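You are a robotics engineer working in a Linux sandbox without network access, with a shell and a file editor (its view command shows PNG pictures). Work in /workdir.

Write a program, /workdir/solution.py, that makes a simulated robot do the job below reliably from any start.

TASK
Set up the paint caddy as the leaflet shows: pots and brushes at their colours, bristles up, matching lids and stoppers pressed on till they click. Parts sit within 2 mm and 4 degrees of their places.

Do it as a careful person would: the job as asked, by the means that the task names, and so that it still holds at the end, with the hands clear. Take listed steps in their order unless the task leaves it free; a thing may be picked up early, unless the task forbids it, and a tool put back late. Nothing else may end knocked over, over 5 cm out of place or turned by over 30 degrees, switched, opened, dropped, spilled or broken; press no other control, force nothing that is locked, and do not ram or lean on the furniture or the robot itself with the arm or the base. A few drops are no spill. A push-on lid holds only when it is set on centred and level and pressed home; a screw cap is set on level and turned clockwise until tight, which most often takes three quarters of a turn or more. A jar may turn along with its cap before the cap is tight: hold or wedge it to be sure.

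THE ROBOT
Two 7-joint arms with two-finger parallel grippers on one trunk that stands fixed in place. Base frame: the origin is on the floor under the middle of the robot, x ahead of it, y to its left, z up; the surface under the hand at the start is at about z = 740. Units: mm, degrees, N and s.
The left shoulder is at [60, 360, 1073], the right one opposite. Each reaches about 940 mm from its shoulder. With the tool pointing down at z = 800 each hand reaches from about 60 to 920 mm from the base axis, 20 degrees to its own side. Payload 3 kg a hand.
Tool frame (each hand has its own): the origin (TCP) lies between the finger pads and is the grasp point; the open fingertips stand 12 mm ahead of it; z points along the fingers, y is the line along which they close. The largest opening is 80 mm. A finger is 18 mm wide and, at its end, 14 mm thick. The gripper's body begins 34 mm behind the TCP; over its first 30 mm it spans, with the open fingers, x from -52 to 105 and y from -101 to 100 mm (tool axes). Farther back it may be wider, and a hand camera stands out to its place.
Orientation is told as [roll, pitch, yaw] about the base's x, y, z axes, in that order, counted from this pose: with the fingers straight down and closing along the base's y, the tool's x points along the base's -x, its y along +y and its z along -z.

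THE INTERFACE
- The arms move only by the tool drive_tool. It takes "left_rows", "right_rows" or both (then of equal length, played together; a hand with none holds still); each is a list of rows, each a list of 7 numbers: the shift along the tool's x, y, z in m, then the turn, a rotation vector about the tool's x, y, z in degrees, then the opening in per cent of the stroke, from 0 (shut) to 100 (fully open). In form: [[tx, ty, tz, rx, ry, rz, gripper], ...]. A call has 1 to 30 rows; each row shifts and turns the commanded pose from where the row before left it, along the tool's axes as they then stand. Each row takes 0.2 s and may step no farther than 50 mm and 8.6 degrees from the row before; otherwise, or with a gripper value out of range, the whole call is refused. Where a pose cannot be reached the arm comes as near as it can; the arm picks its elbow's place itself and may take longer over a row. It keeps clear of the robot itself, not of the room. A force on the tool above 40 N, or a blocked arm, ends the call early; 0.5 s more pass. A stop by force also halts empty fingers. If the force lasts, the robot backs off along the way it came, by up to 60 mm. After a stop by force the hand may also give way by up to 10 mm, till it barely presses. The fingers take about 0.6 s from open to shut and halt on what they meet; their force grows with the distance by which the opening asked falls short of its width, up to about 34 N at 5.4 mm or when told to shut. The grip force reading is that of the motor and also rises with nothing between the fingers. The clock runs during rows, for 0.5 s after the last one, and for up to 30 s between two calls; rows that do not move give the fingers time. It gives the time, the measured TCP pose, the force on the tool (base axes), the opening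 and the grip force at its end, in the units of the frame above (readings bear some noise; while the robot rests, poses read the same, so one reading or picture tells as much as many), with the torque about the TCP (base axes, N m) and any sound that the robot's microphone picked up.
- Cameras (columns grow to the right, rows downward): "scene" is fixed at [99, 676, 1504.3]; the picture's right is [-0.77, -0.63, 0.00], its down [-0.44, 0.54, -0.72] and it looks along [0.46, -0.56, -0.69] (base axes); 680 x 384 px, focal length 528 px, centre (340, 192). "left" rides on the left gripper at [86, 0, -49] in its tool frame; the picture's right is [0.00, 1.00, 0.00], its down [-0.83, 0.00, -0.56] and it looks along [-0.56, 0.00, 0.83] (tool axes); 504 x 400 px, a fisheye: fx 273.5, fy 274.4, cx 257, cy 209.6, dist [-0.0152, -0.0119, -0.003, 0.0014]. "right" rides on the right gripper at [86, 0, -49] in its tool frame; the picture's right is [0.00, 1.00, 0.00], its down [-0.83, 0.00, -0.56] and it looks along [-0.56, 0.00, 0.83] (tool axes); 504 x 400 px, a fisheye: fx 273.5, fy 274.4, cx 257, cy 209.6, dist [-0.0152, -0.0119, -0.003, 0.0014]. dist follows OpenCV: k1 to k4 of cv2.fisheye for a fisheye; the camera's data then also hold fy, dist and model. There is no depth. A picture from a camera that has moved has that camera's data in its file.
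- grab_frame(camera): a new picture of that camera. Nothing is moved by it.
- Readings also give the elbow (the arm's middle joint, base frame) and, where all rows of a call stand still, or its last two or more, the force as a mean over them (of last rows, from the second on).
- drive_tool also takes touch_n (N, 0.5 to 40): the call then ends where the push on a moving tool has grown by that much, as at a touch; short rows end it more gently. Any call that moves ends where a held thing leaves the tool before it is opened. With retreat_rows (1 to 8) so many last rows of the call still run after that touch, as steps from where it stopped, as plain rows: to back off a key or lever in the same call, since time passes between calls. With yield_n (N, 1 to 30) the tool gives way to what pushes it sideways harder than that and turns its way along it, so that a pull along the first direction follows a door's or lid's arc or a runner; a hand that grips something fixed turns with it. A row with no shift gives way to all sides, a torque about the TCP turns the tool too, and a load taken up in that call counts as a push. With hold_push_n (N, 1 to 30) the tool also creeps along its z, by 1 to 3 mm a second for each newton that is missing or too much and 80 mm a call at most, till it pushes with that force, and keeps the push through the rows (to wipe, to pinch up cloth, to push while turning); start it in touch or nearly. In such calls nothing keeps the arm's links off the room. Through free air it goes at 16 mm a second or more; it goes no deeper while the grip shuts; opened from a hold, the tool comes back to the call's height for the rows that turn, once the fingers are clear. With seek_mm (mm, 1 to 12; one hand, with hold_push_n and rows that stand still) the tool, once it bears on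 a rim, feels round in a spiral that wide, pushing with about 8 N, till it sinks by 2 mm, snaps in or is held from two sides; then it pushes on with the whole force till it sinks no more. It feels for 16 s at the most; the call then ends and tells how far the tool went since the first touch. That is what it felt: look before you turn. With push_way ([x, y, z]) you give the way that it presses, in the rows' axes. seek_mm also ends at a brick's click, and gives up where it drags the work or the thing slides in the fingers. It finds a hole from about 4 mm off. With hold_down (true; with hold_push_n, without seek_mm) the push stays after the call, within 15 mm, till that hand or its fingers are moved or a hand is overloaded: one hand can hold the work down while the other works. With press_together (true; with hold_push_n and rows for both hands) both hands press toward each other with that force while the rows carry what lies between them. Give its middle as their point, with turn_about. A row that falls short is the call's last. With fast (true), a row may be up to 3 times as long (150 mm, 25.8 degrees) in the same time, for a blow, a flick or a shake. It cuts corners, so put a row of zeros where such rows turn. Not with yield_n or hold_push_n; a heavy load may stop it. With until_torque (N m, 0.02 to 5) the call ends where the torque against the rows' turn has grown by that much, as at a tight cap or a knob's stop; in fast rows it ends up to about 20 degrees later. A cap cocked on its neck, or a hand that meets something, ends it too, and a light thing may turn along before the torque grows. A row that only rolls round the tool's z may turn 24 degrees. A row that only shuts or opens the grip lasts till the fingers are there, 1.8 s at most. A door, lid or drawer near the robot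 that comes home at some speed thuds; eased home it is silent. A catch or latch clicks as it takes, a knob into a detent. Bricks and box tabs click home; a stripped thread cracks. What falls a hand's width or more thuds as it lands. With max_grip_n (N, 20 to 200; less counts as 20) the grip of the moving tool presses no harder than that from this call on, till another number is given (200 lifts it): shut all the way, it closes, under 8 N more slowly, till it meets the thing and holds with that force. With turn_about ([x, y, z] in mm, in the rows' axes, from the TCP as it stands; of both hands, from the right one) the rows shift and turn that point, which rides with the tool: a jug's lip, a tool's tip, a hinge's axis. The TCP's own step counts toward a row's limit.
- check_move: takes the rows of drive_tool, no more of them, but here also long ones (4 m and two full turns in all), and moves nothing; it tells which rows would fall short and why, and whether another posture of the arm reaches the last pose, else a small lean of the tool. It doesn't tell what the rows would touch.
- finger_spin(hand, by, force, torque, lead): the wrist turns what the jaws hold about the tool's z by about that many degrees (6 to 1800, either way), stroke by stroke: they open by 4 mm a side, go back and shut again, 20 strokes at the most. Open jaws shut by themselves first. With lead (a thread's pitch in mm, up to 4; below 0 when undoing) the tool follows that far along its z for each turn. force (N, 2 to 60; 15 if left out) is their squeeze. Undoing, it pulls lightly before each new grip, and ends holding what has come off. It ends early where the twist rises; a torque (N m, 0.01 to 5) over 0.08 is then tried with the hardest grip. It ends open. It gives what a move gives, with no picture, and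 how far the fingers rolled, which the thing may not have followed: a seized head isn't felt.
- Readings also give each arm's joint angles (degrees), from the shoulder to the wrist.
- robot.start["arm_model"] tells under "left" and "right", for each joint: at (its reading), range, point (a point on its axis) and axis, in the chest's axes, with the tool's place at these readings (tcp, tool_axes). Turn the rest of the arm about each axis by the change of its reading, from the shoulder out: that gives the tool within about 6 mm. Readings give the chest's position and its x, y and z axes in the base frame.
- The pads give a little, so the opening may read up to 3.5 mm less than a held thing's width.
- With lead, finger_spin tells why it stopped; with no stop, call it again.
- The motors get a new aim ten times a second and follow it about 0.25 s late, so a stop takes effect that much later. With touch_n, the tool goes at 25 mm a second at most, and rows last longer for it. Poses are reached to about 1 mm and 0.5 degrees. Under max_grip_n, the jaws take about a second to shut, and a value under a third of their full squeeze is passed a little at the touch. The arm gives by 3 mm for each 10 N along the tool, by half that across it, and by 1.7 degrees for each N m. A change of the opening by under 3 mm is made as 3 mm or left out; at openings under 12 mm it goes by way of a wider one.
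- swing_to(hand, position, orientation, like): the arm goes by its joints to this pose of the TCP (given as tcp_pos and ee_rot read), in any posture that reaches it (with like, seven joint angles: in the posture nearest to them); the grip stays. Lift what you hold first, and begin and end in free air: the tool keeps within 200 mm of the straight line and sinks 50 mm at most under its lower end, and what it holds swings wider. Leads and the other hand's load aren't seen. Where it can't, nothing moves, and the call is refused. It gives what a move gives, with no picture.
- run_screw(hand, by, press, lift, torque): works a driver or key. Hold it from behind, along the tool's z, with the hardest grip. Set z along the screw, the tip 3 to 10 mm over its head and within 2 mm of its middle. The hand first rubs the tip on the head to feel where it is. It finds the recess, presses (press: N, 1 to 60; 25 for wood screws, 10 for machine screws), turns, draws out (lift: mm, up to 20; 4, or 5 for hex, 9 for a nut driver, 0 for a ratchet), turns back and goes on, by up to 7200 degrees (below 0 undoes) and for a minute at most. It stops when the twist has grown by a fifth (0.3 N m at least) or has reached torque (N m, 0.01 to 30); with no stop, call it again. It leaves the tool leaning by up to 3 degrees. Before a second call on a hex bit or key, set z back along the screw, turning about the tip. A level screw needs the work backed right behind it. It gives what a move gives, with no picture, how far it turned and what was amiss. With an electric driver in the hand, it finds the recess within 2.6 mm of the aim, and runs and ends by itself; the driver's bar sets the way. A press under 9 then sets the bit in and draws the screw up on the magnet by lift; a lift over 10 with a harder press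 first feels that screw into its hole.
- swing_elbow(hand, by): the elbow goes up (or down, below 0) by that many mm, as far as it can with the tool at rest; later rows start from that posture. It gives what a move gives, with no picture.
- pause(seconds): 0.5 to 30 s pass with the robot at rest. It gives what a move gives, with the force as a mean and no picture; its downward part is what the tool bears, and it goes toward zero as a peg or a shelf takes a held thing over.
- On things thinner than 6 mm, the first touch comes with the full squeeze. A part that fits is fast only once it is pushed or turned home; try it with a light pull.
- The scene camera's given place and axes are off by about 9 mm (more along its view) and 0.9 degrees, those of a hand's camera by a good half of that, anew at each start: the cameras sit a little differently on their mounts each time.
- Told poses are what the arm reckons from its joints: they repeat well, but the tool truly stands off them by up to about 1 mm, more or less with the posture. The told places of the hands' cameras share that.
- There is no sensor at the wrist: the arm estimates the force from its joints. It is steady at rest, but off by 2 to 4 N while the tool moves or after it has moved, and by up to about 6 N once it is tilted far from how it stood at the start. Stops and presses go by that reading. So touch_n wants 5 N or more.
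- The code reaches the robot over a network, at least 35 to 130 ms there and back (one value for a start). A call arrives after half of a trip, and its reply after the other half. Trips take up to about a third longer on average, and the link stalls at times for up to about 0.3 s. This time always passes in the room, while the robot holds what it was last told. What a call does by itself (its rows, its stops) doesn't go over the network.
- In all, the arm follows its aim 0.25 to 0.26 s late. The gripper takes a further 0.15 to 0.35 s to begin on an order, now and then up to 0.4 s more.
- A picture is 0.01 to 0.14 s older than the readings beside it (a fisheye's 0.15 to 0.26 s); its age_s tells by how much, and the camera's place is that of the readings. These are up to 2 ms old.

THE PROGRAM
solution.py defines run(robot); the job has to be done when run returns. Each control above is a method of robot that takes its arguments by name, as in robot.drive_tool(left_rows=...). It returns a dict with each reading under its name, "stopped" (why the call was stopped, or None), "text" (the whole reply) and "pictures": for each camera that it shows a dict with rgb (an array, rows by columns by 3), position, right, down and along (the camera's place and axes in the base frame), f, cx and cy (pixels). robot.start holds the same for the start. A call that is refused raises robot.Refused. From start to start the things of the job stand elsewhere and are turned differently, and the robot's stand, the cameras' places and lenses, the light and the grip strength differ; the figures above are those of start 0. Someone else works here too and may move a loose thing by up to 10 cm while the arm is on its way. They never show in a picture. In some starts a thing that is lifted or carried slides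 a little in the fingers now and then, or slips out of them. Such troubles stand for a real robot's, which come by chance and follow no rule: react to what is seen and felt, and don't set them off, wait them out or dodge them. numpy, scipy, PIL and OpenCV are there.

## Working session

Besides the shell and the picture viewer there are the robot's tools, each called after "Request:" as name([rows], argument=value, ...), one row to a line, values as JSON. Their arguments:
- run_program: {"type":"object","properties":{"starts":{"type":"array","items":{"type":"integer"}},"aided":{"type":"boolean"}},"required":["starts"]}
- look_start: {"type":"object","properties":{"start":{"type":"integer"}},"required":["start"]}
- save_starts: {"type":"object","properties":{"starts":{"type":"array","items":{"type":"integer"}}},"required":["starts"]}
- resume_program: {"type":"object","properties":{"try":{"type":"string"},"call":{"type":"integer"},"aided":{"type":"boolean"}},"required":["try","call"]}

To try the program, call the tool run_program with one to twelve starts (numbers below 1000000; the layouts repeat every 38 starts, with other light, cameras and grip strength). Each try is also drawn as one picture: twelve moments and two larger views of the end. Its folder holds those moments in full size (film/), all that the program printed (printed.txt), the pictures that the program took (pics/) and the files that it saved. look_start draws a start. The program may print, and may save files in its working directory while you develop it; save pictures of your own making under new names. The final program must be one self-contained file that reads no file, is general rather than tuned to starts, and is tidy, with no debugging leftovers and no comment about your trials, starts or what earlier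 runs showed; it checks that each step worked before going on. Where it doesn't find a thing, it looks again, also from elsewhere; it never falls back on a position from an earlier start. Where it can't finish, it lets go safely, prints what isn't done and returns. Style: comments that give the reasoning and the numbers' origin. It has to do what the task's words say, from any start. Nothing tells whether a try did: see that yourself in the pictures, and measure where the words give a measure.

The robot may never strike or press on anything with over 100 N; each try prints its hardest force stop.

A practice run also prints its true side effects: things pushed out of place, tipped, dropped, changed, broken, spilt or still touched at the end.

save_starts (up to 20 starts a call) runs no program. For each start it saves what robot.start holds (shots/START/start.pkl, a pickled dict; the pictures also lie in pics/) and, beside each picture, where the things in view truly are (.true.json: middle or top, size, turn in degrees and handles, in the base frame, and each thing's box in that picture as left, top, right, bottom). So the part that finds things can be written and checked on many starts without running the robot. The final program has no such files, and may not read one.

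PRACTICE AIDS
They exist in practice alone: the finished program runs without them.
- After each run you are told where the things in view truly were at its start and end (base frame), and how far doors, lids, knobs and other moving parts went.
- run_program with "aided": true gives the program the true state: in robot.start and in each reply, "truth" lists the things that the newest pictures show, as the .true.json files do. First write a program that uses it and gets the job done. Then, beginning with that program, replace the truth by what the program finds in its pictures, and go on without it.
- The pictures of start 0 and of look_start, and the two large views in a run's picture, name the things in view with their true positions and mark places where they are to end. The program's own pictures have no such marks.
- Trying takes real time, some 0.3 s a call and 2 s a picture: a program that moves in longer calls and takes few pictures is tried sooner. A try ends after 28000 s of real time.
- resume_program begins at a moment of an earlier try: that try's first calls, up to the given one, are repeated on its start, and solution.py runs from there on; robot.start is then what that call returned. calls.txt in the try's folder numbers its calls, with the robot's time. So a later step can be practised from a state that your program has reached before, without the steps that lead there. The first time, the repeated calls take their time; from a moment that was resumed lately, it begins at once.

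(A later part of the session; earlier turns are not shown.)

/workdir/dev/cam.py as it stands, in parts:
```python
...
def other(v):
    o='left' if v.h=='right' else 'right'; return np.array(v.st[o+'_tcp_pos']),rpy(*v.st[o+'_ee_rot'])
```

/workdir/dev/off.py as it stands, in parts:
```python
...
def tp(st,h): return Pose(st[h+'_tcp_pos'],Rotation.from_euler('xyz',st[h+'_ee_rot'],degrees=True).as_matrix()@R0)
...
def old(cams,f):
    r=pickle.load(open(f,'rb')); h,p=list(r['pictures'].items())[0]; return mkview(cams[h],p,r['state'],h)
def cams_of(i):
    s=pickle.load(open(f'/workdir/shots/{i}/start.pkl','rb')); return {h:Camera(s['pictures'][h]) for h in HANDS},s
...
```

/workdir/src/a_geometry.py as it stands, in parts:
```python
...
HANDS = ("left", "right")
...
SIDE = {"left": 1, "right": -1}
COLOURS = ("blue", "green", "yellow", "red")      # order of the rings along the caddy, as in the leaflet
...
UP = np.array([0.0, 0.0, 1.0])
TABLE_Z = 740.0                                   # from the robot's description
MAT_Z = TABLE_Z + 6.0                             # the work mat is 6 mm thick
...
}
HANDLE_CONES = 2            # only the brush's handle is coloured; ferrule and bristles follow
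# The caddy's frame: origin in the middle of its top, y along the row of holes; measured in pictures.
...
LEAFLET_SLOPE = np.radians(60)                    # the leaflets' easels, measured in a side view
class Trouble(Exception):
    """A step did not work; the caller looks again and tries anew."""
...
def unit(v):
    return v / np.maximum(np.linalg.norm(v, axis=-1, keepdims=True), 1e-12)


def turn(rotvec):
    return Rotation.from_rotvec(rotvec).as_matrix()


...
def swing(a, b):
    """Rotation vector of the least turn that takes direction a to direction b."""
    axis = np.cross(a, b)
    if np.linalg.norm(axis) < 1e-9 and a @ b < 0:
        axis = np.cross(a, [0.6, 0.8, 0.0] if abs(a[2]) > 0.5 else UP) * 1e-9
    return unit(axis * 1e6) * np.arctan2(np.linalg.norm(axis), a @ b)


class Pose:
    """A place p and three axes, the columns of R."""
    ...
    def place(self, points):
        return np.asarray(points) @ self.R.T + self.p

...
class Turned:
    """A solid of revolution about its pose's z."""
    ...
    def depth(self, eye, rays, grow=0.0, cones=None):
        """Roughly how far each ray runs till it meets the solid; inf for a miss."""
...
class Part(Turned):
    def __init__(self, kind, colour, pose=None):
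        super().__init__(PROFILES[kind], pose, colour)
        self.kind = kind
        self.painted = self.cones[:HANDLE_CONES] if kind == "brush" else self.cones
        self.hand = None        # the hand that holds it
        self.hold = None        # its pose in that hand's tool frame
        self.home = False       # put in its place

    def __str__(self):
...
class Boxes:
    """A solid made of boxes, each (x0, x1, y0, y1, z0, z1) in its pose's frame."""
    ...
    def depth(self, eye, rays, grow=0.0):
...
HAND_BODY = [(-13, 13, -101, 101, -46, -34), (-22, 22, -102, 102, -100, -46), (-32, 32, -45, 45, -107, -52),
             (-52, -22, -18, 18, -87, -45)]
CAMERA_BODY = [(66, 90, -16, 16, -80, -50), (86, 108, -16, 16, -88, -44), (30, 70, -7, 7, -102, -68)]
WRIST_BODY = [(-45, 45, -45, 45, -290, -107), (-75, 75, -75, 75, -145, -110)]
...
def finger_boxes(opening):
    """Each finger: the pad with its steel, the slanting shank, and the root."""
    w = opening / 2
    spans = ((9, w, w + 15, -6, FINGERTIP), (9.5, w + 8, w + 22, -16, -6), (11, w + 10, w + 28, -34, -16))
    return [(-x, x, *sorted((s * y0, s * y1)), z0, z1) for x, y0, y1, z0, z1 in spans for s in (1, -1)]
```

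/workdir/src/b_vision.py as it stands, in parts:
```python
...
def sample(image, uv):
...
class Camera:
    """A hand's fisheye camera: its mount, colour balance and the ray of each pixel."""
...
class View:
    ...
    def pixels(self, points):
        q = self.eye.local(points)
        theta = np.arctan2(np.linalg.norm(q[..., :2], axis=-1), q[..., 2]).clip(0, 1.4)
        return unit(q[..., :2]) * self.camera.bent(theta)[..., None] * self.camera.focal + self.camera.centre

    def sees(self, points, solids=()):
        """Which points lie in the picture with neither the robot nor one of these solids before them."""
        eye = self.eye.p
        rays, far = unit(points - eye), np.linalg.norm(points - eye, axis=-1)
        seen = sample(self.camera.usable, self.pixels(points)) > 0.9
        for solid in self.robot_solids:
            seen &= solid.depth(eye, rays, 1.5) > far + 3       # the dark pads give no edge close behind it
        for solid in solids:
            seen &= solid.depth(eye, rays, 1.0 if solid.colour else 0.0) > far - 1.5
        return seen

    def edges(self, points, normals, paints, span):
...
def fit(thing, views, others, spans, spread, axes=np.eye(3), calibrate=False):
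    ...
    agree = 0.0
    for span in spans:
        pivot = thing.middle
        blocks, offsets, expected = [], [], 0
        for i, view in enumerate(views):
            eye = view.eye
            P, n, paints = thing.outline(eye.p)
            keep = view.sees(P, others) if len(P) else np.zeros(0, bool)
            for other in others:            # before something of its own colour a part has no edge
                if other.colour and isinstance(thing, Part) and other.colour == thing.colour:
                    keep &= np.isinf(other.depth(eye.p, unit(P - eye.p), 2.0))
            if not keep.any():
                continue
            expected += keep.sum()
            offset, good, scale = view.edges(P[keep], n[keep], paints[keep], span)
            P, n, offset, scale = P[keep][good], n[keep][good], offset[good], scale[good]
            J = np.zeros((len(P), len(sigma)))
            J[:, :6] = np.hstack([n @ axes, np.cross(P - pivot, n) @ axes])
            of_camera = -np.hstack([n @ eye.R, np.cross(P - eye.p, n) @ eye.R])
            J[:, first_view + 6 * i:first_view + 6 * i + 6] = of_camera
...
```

```bash
cd /workdir && python - <<'E'
import re
a=open('src/a_geometry.py').read()
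a=a.replace('''        self.hand = None        # the hand that holds it
        self.hold = None        # its pose in that hand's tool frame
        self.home = False       # put in its place
''','''        self.hold = None        # its pose in the tool frame while a hand holds it
        self.home = False       # put in its place
''')
open('src/a_geometry.py','w').write(a)
b=open('src/b_vision.py').read()
b=b.replace('''            for other in others:            # before something of its own colour a part has no edge
                if other.colour and isinstance(thing, Part) and other.colour == thing.colour:
                    keep &= np.isinf(other.depth(eye.p, unit(P - eye.p), 2.0))
''','''            for other in others:            # next to something of its own colour the paint has no edge
                if other.colour:
                    alike = keep & (paints == COLOURS.index(other.colour))
                    keep[alike] = np.isinf(other.depth(eye.p, unit(P[alike] - eye.p), 2.0))
''')
b=b.replace('''        for solid in self.robot_solids:
            seen &= solid.depth(eye, rays, 1.5) > far + 3       # the dark pads give no edge close behind it
        for solid in solids:
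            seen &= solid.depth(eye, rays, 1.0 if solid.colour else 0.0) > far - 1.5
        return seen
''','''        # A finger hides even what lies just before it, as its dark pad gives no clean edge.
        for group, grow, slack in ((self.robot_solids, 1.5, 3.0), (solids, 0.7, -2.0)):
            for solid in group:
                way = solid.middle - eye
                near = seen & (way @ way - (rays @ way).clip(0) ** 2 < (solid.extent + 3) ** 2)
                if near.any():
                    seen[near] = solid.depth(eye, rays[near], grow * bool(solid.colour or slack > 0)) > far[near] + slack
        return seen

    def patches(self, colour, known):
        """For each patch of that paint that no known solid accounts for, the rays to its pixels."""
        rays = self.camera.rays @ self.eye.R.T
        mask = (self.paint[COLOURS.index(colour)] > 0.2) & (self.camera.usable > 0) & (rays[..., 2] < -0.3)
        for solid in known:
            mask[mask] = np.isinf(solid.depth(self.eye.p, rays[mask], 3.0))
        count, labels, stats, _ = cv2.connectedComponentsWithStats(
            cv2.morphologyEx(mask.astype(np.uint8), cv2.MORPH_OPEN, np.ones((3, 3))))
        return [rays[labels == i] for i in range(1, count) if stats[i, cv2.CC_STAT_AREA] >= 40]
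''')
b+='''

def search_leaflets(views, nearest):
    """The x of the leaflets' foot: the sloping plane on which their print looks alike in most views."""
    y, up = np.meshgrid(np.arange(-400, 600, 4.0), np.arange(20, 160, 4.0))
    plane = np.stack([up * np.cos(LEAFLET_SLOPE), y, TABLE_Z + up * np.sin(LEAFLET_SLOPE)], -1)
    greys = [np.log(view.rgb.mean(-1) + 20) for view in views]
    feet, scores = np.arange(nearest, 1100, 4.0), []
    for foot in feet:
        prints = []
        for view, grey in zip(views, greys):
            uv = view.pixels(plane + (foot, 0, 0))
            flat = sample(grey, uv)
            detail = np.tanh(10 * (cv2.GaussianBlur(flat, (0, 0), 0.8) - cv2.GaussianBlur(flat, (0, 0), 3)))
            prints.append(detail * cv2.erode(sample(view.camera.usable, uv), np.ones((9, 9))))
        prints = np.array(prints)
        scores.append(np.sum(prints.sum(0) ** 2) / np.sum(prints ** 2))
    return feet[np.argmax(scores)]


def shadow(eye, rays):
    """The convex outline that these rays draw on the mat's plane, and its area."""
    hull = cv2.convexHull((eye + rays * (MAT_Z - eye[2]) / rays[:, 2:])[:, :2].astype(np.float32))
    return hull, cv2.contourArea(hull)


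def guesses(part, view, rays, supports):
    """Poses in which the part, resting on one of the supports, would make this patch: (overlap, pose)."""
    eye = view.eye.p
    patch, area = shadow(eye, rays)
    middle = np.append(cv2.minAreaRect(patch)[0], MAT_Z)
    skin = Turned(part.painted, Pose()).skin(10.0)
    centre = part.painted[-1][3] / 2 * UP
    found = []
    for tilt, support in itertools.product(np.radians(RESTING[part.kind]), supports):
        best = (0.0, None)
        for yaw in np.radians(np.arange(0, 360, 3 if part.kind == "brush" else 20)) if 0 < tilt < np.pi else [0]:
            R = turn(yaw * UP) @ turn([0, tilt, 0])
            points = (skin - centre) @ R.T
            at = eye + (middle - eye) * (support - points[:, 2].min() - eye[2]) / (MAT_Z - eye[2])
            hull, size = shadow(eye, points + at - eye)
            if not 0.35 < area / size < 2.2:
                break
            common = cv2.intersectConvexConvex(hull, patch)[0]
            best = max(best, (common / (area + size - common), Pose(at - R @ centre, R)), key=lambda b: b[0])
        if best[0] > 0.4:
            found.append(best)
    return found


def bristle_contrast(brush, views, others):
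    """How much more tan than its surroundings the place of the bristles is, over the views that show it."""
    line = brush.pose.p + np.linspace(125, 137, 5)[:, None] * brush.pose.z
    values = [0.0]
    for view in views:
        if view.sees(line, others).all():
            aside = 11 * unit(np.cross(brush.pose.z, line[0] - view.eye.p))
            r, _, b = np.moveaxis(sample(view.rgb, view.pixels(np.array([line, line + aside, line - aside]))), -1, 0)
            tan = ((r - b) / (r + 10)).mean(1)
            values.append(tan[0] - tan[1:].mean())
    return np.mean(values)
'''
open('src/b_vision.py','w').write(b)
a=a.replace('''HANDLE_CONES = 2 ''','''# The ways in which a part can rest, as degrees between its axis and the vertical; they follow from its shape.
RESTING = {"pot": (0, 88, 180), "lid": (0, 90), "stopper": (0, 114, 66, 180), "brush": (90,)}
HANDLE_CONES = 2 ''')
open('src/a_geometry.py','w').write(a)
E
cat > src/c_arm.py <<'E'


# -------------------------------------------------------------------------------------------------- arms

DOWN = np.diag([-1.0, 1.0, -1.0])       # the tool's axes at roll = pitch = yaw = 0
FULL_OPENING = 80.0
ROW_DEGREES = 7.5                       # a row may turn 8.6 degrees
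YAW_MIDDLE = np.radians(-65)            # the left wrist's range lies about this yaw; mirrored for the right
GIVE = 0.3                              # mm per N that the arm gives along the tool


def unpack(marks):
    """Places and axes from marks: (x, y, z, lean about x, lean about y, yaw), in which paths are straight."""
    flat = marks.reshape(-1, 6)
    R = turn(flat[:, 3:] * (1, 1, 0)) @ turn(flat[:, 3:] * UP) @ DOWN
    return marks[..., :3], R.reshape(marks.shape[:-1] + (3, 3))


class Arm:
    """One arm: its kinematics, its camera and the calls that move it."""

    def __init__(self, robot, name, readings):
        self.robot, self.name, self.readings = robot, name, readings        # both arms share the readings
        self.camera = Camera(robot.start["pictures"][name])
        self.model = {k: np.array(v, float) for k, v in robot.start["arm_model"][name].items()}
        self.opening = FULL_OPENING
        self.load = None
        self.park = Pose((430, 470 * SIDE[name], 1000), DOWN)               # beside the work, out of its way
        self.rest = self.follow(self.joints[None], self.route([self.pose, self.park])[:, None])[0][0]

    @property
    def pose(self):
        rot = Rotation.from_euler("xyz", self.readings[self.name + "_ee_rot"], degrees=True)
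        return Pose(self.readings[self.name + "_tcp_pos"], rot.as_matrix() @ DOWN)

    @property
    def joints(self):
        return np.array(self.readings[self.name + "_joint angles"], float)

    @property
    def width(self):
        return self.readings[self.name + "_width"]

    @property
    def force(self):
        return np.array(self.readings[self.name + "_force"], float)

    def solids(self, pose=None):
        """Fingers, hand, camera and wrist, where they are or would be."""
        return [Boxes(boxes, pose or self.pose)
                for boxes in (finger_boxes(self.width), HAND_BODY, CAMERA_BODY, WRIST_BODY)]

    def mark(self, pose):
        lean = swing(-UP, pose.z)
        level = turn(-lean) @ pose.R @ DOWN
        middle = YAW_MIDDLE * SIDE[self.name]
        yaw = (np.arctan2(level[1, 0], level[0, 0]) - middle + np.pi) % (2 * np.pi) - np.pi + middle
        return np.r_[pose.p, lean[:2], yaw]

    def route(self, poses, step=40.0):
        """Marks one row apart through these poses, the first one included."""
        marks = [self.mark(pose) for pose in poses]
        out = [marks[0][None]]
        for a, b in zip(marks, marks[1:]):
            n = max(np.linalg.norm(b[:3] - a[:3]) / step, np.degrees(np.linalg.norm(b[3:] - a[3:])) / ROW_DEGREES)
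            out.append(np.linspace(a, b, max(int(np.ceil(n)), 1) + 1)[1:])
        return np.vstack(out)

    def follow(self, joints, marks):
        """Play routes (steps, routes, 6) with least joint motion, as the robot does.

        Returns the last joint angles and a strain for each route: 0 when easy, 1 close to a joint's limit
        or to a stretched elbow, inf when out of reach.
        """
        m = self.model
        chest, axes = np.array(self.readings["chest position"]), np.array(self.readings["chest axes"]).T
        low, high = m["range"].T.copy()
        low[3] = 27.0                                   # at this reading the elbow is fully stretched
        joints = np.array(joints, float)
        missed = np.zeros(len(joints), bool)
        for k, (p, R) in enumerate(zip(*unpack(np.concatenate([marks, marks[[-1] * 4]])))):
            A, t = np.tile(axes, (len(joints), 1, 1)), np.tile(chest, (len(joints), 1))
            ways, points = [], []
            for j in range(7):
                ways.append(A @ m["axis"][j])
                points.append(A @ m["point"][j] + t)
                A = A @ turn(np.radians(joints[:, j:j + 1] - m["at"][j]) * m["axis"][j])
                t = points[-1] - A @ m["point"][j]
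            tcp, ways = A @ m["tcp"] + t, np.stack(ways, 1)
            # A radian counts as 300 mm.
            J = np.concatenate([np.cross(ways, tcp[:, None] - np.stack(points, 1)), 300 * ways], -1)
            twist = Rotation.from_matrix(R @ (A @ m["tool_axes"].T).transpose(0, 2, 1)).as_rotvec()
            error = np.hstack([p - tcp, 300 * twist])
            step = J @ np.linalg.solve(J.transpose(0, 2, 1) @ J + 150 * np.eye(6), error[..., None])
            joints = np.clip(joints + np.degrees(step[..., 0]).clip(-25, 25), low, high)
            missed |= np.linalg.norm(error, axis=1) > (150 if k < len(marks) + 3 else 3)
        margin = np.minimum(joints - low, high - joints)
        strain = (((32 - margin).clip(0) / 22) ** 2).sum(1)
        return joints, np.where(missed | (margin.min(1) < 10), np.inf, strain)

    def strain(self, poses):
        """The strain of reaching each pose from the parking place."""
        marks = np.array([self.mark(pose) for pose in poses])
        strain = self.follow(np.tile(self.rest, (len(marks), 1)), np.linspace(self.mark(self.park), marks, 16))[1]
        near_seam = np.abs(marks[:, 5] - YAW_MIDDLE * SIDE[self.name]) > np.radians(160)
        return np.where(near_seam, np.inf, strain)

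    def rows(self, poses, step):
        """Rows count from the measured pose, so each call also takes out what the last one fell short by."""
        p, R = unpack(self.route([self.pose] + poses, step))
        shifts = np.einsum("nji,nj->ni", R[:-1], np.diff(p, axis=0)) / 1000
        turns = Rotation.from_matrix(R[:-1].transpose(0, 2, 1) @ R[1:]).as_rotvec(degrees=True)
        return [row + self.still()[0][6:] for row in np.hstack([shifts, turns]).tolist()]

    def still(self, count=1):
        return [[0.0] * 6 + [float(100 * self.opening / FULL_OPENING)]] * count

    def drive(self, rows, **options):
        """Play rows; returns why they were stopped (or None) and what was heard."""
        stopped, heard = None, ""
        while rows and not stopped:
            reply = self.robot.drive_tool(**{self.name + "_rows": rows[:30]}, **options)
            self.readings.update(reply)
            stopped, heard, rows = reply["stopped"], heard + str(reply.get("heard") or ""), rows[30:]
        return stopped, heard

    def reaches(self, poses):
        rows = self.rows(poses, 40.0)
        if len(rows) > 30:                      # check_move takes 30 rows, but long ones: join neighbours
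            p, R = unpack(self.route([self.pose] + poses))
            keep = np.linspace(0, len(p) - 1, 31).round().astype(int)
            shifts = np.einsum("nji,nj->ni", R[keep[:-1]], np.diff(p[keep], axis=0)) / 1000
            turns = Rotation.from_matrix(R[keep[:-1]].transpose(0, 2, 1) @ R[keep[1:]]).as_rotvec(degrees=True)
            rows = [row + rows[0][6:] for row in np.hstack([shifts, turns]).tolist()]
        return "fall short" not in self.robot.check_move(**{self.name + "_rows": rows})["text"]

    def move(self, *poses, step=40.0):
        """Through free air; two still rows let the arm come to rest, as a fisheye's picture is 0.26 s old."""
        stopped, _ = self.drive(self.rows(list(poses), step) + self.still(2))
        if stopped:
            raise Trouble(f"the {self.name} arm was stopped: {stopped}")
        if np.linalg.norm(self.pose.p - poses[-1].p) > 25:
            raise Trouble(f"the {self.name} arm fell short")

    def feel(self, pose, force=8.0, step=5.0):
        """Slowly toward a pose till the push has grown by `force`; returns as drive does."""
        return self.drive(self.rows([pose], step), touch_n=force)

    def grip(self, opening):
        self.opening = min(opening, FULL_OPENING)
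        self.drive(self.still())

    def reset_posture(self):
        """Long runs of rows let the elbow wander; from the parking place it can swing back."""
        if np.abs(self.joints - self.rest).max() > 25:
            self.readings.update(self.robot.swing_to(
                hand=self.name, position=self.park.p.tolist(), orientation=[0, 0, 0], like=self.rest.tolist()))
E
cat > dev/t7.py <<'E'
exec(open('/workdir/dev/off.py').read())
cams,s=cams_of(1)
class Rb: start=s
rd=dict(s); arms={h:Arm(Rb,h,rd) for h in HANDS}
print([a.rest for a in arms.values()])
for r in ('008_start1','007_start1'):
  L=pickle.load(open(f'/workdir/runs/{r}/log.pk','rb')); last={}
  for st in L:
    for h in HANDS:
        q=np.array(st[h+'_joint angles'])
        if h not in last or np.abs(q-last[h]).max()>45:
            a=arms[h]; last[h]=q; p=tp(st,h)
            j,c=a.follow(a.rest[None],np.linspace(a.mark(a.park),a.mark(p)[None],16))
            print(h[0],p.p.round(),q.round(),j[0].round(),c)
t=time.time(); a.strain([p]*500); print(time.time()-t)
M=pickle.load(open('/workdir/dev/mounts1.pk','rb'))
for h in HANDS: cams[h].mount=Pose(*M[h])
D='/workdir/runs/008_start1/'
vs=[old(cams,D+f'c{h}{k}.pkl') for h in 'lr' for k in range(6)]
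t=time.time(); print(search_leaflets(vs,640),time.time()-t)
E
cd dev && python t7.py
```

```text
[array([ -6.1 , -23.12, -10.71, 153.64,  -5.53,  49.26, -12.34]), array([ -6.28, -23.14, -10.46, 153.65,  -5.4 ,  49.27, -12.37])]
l [ 588.  302. 1095.] [  4.  -4.   2. 119.   0.  64.   6.] [  4.  -4.   2. 119.   0.  64.   6.] [0.]
r [ 399. -480. 1000.] [ -8. -28. -12. 158.  -7.  50. -14.] [ -8. -28. -12. 158.  -7.  50. -14.] [0.52]
l [470.  90. 930.] [ 24.   0.   9. 146. -21.  22.  52.] [  6.  -0.  27. 146. -21.  22.  52.] [0.04]
l [580. 100. 890.] [  9.  21.  18. 120. -10.  40. -57.] [ 20.  20.   7. 121.  -4.  40. -61.] [0.]
l [560.  90. 889.] [   5.   18.   23.  130.  -37.   26. -111.] [  28.   16.    1.  131.  -25.   23. -119.] [0.]
l [590. 100. 880.] [ 18.  32.   6. 100.   6.  68.  21.] [ 15.  32.   9. 100.   4.  68.  22.] [0.]
l [ 399.  480. 1000.] [ -6. -29. -14. 158.  -9.  51. -13.] [ -8. -28. -12. 158.  -7.  51. -14.] [0.51]
r [540.  40. 900.] [ 24.  26.  17. 110. -10.  45.  47.] [ 24.  26.  17. 110. -11.  45.  47.] [0.]
r [580.  99. 891.] [ 17.  41.  30.  91. -24.  54. -35.] [ 29.  38.  15.  92. -11.  52. -42.] [0.]
r [560.  89. 890.] [ 11.  37.  37. 103. -49.  46. -95.] [  33.   31.   12.  105.  -30.   39. -105.] [0.]
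r [590. 100. 880.] [27. 53. 17. 65. -0. 80. 39.] [28. 53. 15. 65.  1. 80. 39.] [0.]
r [ 400. -481. 1000.] [-12. -28.  -8. 158.  -5.  50. -16.] [ -8. -28. -12. 158.  -7.  50. -14.] [0.52]
l [616. 430. 795.] [  2.  30.  -8. 124.   9.  27. -13.] [ -1.  29.  -6. 124.   6.  27. -11.] [0.]
l [520. 100. 980.] [ 19.   3.  11. 129.  -1.  48. -60.] [ 24.   3.   5. 129.  -0.  48. -60.] [0.]
r [ 520.   23. 1004.] [  38.    8.   -7.  128.   84.   46. -123.] [  42.    8.  -11.  128.   85.   46. -123.] [0.]
l [ 521.  101. 1000.] [  12.    0.    6.  136.   71.   52. -124.] [  38.    0.  -20.  136.   71.   52. -124.] [0.]
r [ 399. -481. 1000.] [-12. -28.  -8. 158.  -5.  50. -16.] [ -8. -28. -12. 158.  -7.  50. -14.] [0.53]
l [520. 100. 980.] [ 18.   3.  11. 129.  -1.  47.  30.] [ 13.   3.  16. 129.  -1.  47.  30.] [0.]
l [564.  -8. 900.] [ 17.  27.  21. 110. -13.  46. -45.] [ 25.  26.  12. 110.  -7.  45. -49.] [0.]
l [524. 342. 899.] [  0.   3.   2. 144.   0.  33.   2.] [  3.   3.  -1. 144.   0.  33.   2.] [0.01]
l [568. 144. 900.] [  6.  16.  17. 127.  -7.  38. -62.] [ 19.  15.   4. 127.  -1.  38. -66.] [0.]
r [ 655. -119.  901.] [ 12.  28.  11. 106.  -8.  46.  27.] [ 15.  28.   7. 106.  -5.  46.  25.] [0.]
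r [ 520. -102.  980.] [  3.   4.  27. 129.  -2.  48. -58.] [ 24.   3.   5. 129.  -1.  48. -60.] [0.]
l [ 519.  -25. 1014.] [  30.    7.    2.  127.   82.   45. -121.] [  43.    7.  -11.  127.   83.   46. -121.] [0.]
r [ 520. -102. 1000.] [  -3.    0.   21.  137.   72.   52. -124.] [  38.   -0.  -20.  137.   71.   52. -124.] [0.]
l [ 401.  480. 1002.] [-18. -28.  -2. 158.  -2.  50. -18.] [ -8. -28. -12. 157.  -8.  51. -14.] [0.49]
r [ 520. -102.  980.] [  4.   4.  26. 129.  -2.  48.  31.] [ 13.   3.  16. 129.  -1.  48.  31.] [0.]
r [564. -10. 891.] [  2.  30.  35. 112. -24.  45. -39.] [ 24.  25.  11. 113.  -7.  43. -50.] [0.]
l [ 349.  549. 1049.] [-14. -37. -19. 155. -13.  61. -23.] [-15. -37. -18. 155. -12.  61. -23.] [0.37]
r [ 572. -261. 1005.] [  6.   0.   4. 129.   0.  51.  11.] [  6.   0.   5. 129.  -0.  51.  11.] [0.]
r [605. 106. 894.] [28. 60. 17. 51.  0. 90. 39.] [29. 60. 15. 50.  2. 90. 38.] [0.15]
r [583. 112. 887.] [ 30.  51.  20.  69. -20.  78.  -8.] [ 32.  51.  17.  69. -18.  78.  -9.] [0.]
r [592.  83. 893.] [ 13.  42.  32.  92. -26.  54. -66.] [ 28.  37.  14.  92. -11.  52. -74.] [0.]
r [583. 103. 896.] [27. 40. 14. 87.  7. 57. 75.] [27. 40. 15. 87.  6. 57. 75.] [0.]
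r [ 693. -117.  793.] [11. 60. 13. 64. -3. 80. 21.] [15. 60.  6. 64.  3. 80. 18.] [0.]
r [ 643. -117.  830.] [ 15.  32.   7. 116. -18.  24.  36.] [ 20.  32.   3. 116. -12.  24.  33.] [0.]
r [ 643. -147.  842.] [-19.  36.  37. 118. -18.  25. -43.] [ 13.  29.   6. 118.  21.  26. -70.] [0.]
r [764. -84. 807.] [ 14.  62.  12.  61. -10.  63.  25.] [18. 61.  4. 61. -2. 63. 22.] [0.]
r [ 729. -115.  845.] [-11.  48.  34.  95. -20.  36. -43.] [ 13.  41.   7.  96.  13.  35. -63.] [0.]
r [ 600. -100.  901.] [  7.  23.  20. 116. -11.  42.  33.] [ 16.  22.  10. 116.  -6.  42.  30.] [0.]
r [ 350. -550. 1051.] [-24. -36.  -9. 155.  -6.  60. -29.] [-15. -37. -18. 155. -12.  61. -23.] [0.35]
l [553. 105. 892.] [ 15.  17.  12. 126.  -6.  38.  31.] [ 16.  17.  12. 126.  -5.  38.  31.] [0.]
l [584.  98. 886.] [ 12.  28.  18. 108. -19.  60. -20.] [ 18.  27.  11. 108. -15.  59. -22.] [0.]
l [593. 128. 892.] [ -6.  23.  30. 120. -17.  41. -85.] [ 19.  20.   4. 120.  -2.  40. -95.] [0.]
l [554. 105. 893.] [  1.  15.  23. 134. -64.  17. -99.] [  29.   14.   -6.  136.  -51.   12. -107.] [0.]
l [580. 109. 895.] [ 11.  20.  13. 122.  13.  40.  51.] [ 14.  19.   9. 121.  15.  40.  50.] [0.]
l [565. 343. 840.] [ -7.  29.   9. 112.  -4.  69.   5.] [  3.  29.  -2. 112.   2.  69.   1.] [0.]
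l [488. 406. 879.] [ -20.    1.   12.  152.   55.   29. -118.] [  23.    1.  -32.  151.   56.   29. -119.] [0.18]
l [753. 106. 837.] [21. 57. -3. 62.  6. 70. 17.] [17. 57.  5. 63. -1. 70. 20.] [0.]
l [741.  91. 838.] [ 20.  52.   5.  72. -14.  62. -49.] [ 18.  53.   8.  72. -16.  62. -48.] [0.]
l [519. 171. 980.] [ 24.  -2.  -1. 135.  -0.  46.  23.] [ 10.  -2.  12. 135.   1.  46.  22.] [0.]
r [ 518.  -70. 1073.] [  31.   -6.  -10.  134.   70.   54. -116.] [  41.   -6.  -21.  134.   70.   53. -116.] [0.]
l [520. 170. 980.] [ 24.  -2.  -2. 135.   0.  47. -23.] [ 16.  -2.   6. 135.   0.  47. -23.] [0.]
l [519. 170. 980.] [  24.   -2.   -2.  135.   -0.   47. -112.] [  29.   -2.   -6.  135.   -0.   47. -112.] [0.]
l [520. 170. 980.] [ 20.  -2.   3. 135.   0.  47.  68.] [  4.  -2.  18. 135.   1.  47.  67.] [0.]
l [520. 170. 980.] [ 19.  -2.   4. 135.  -0.  47. 113.] [ -2.  -2.  24. 135.   1.  47. 112.] [inf]
l [ 519.   30. 1020.] [ 88.  10. -54. 118.  10.  56. 119.] [  7.   7.  29. 119.  -4.  55. 119.] [inf]
l [ 519.   60. 1020.] [ 77.   4. -45. 122.   4.  54.  30.] [ 14.   3.  19. 123.  -1.  54.  34.] [0.]
0.1043405532836914
840.0 2.4024062156677246
```

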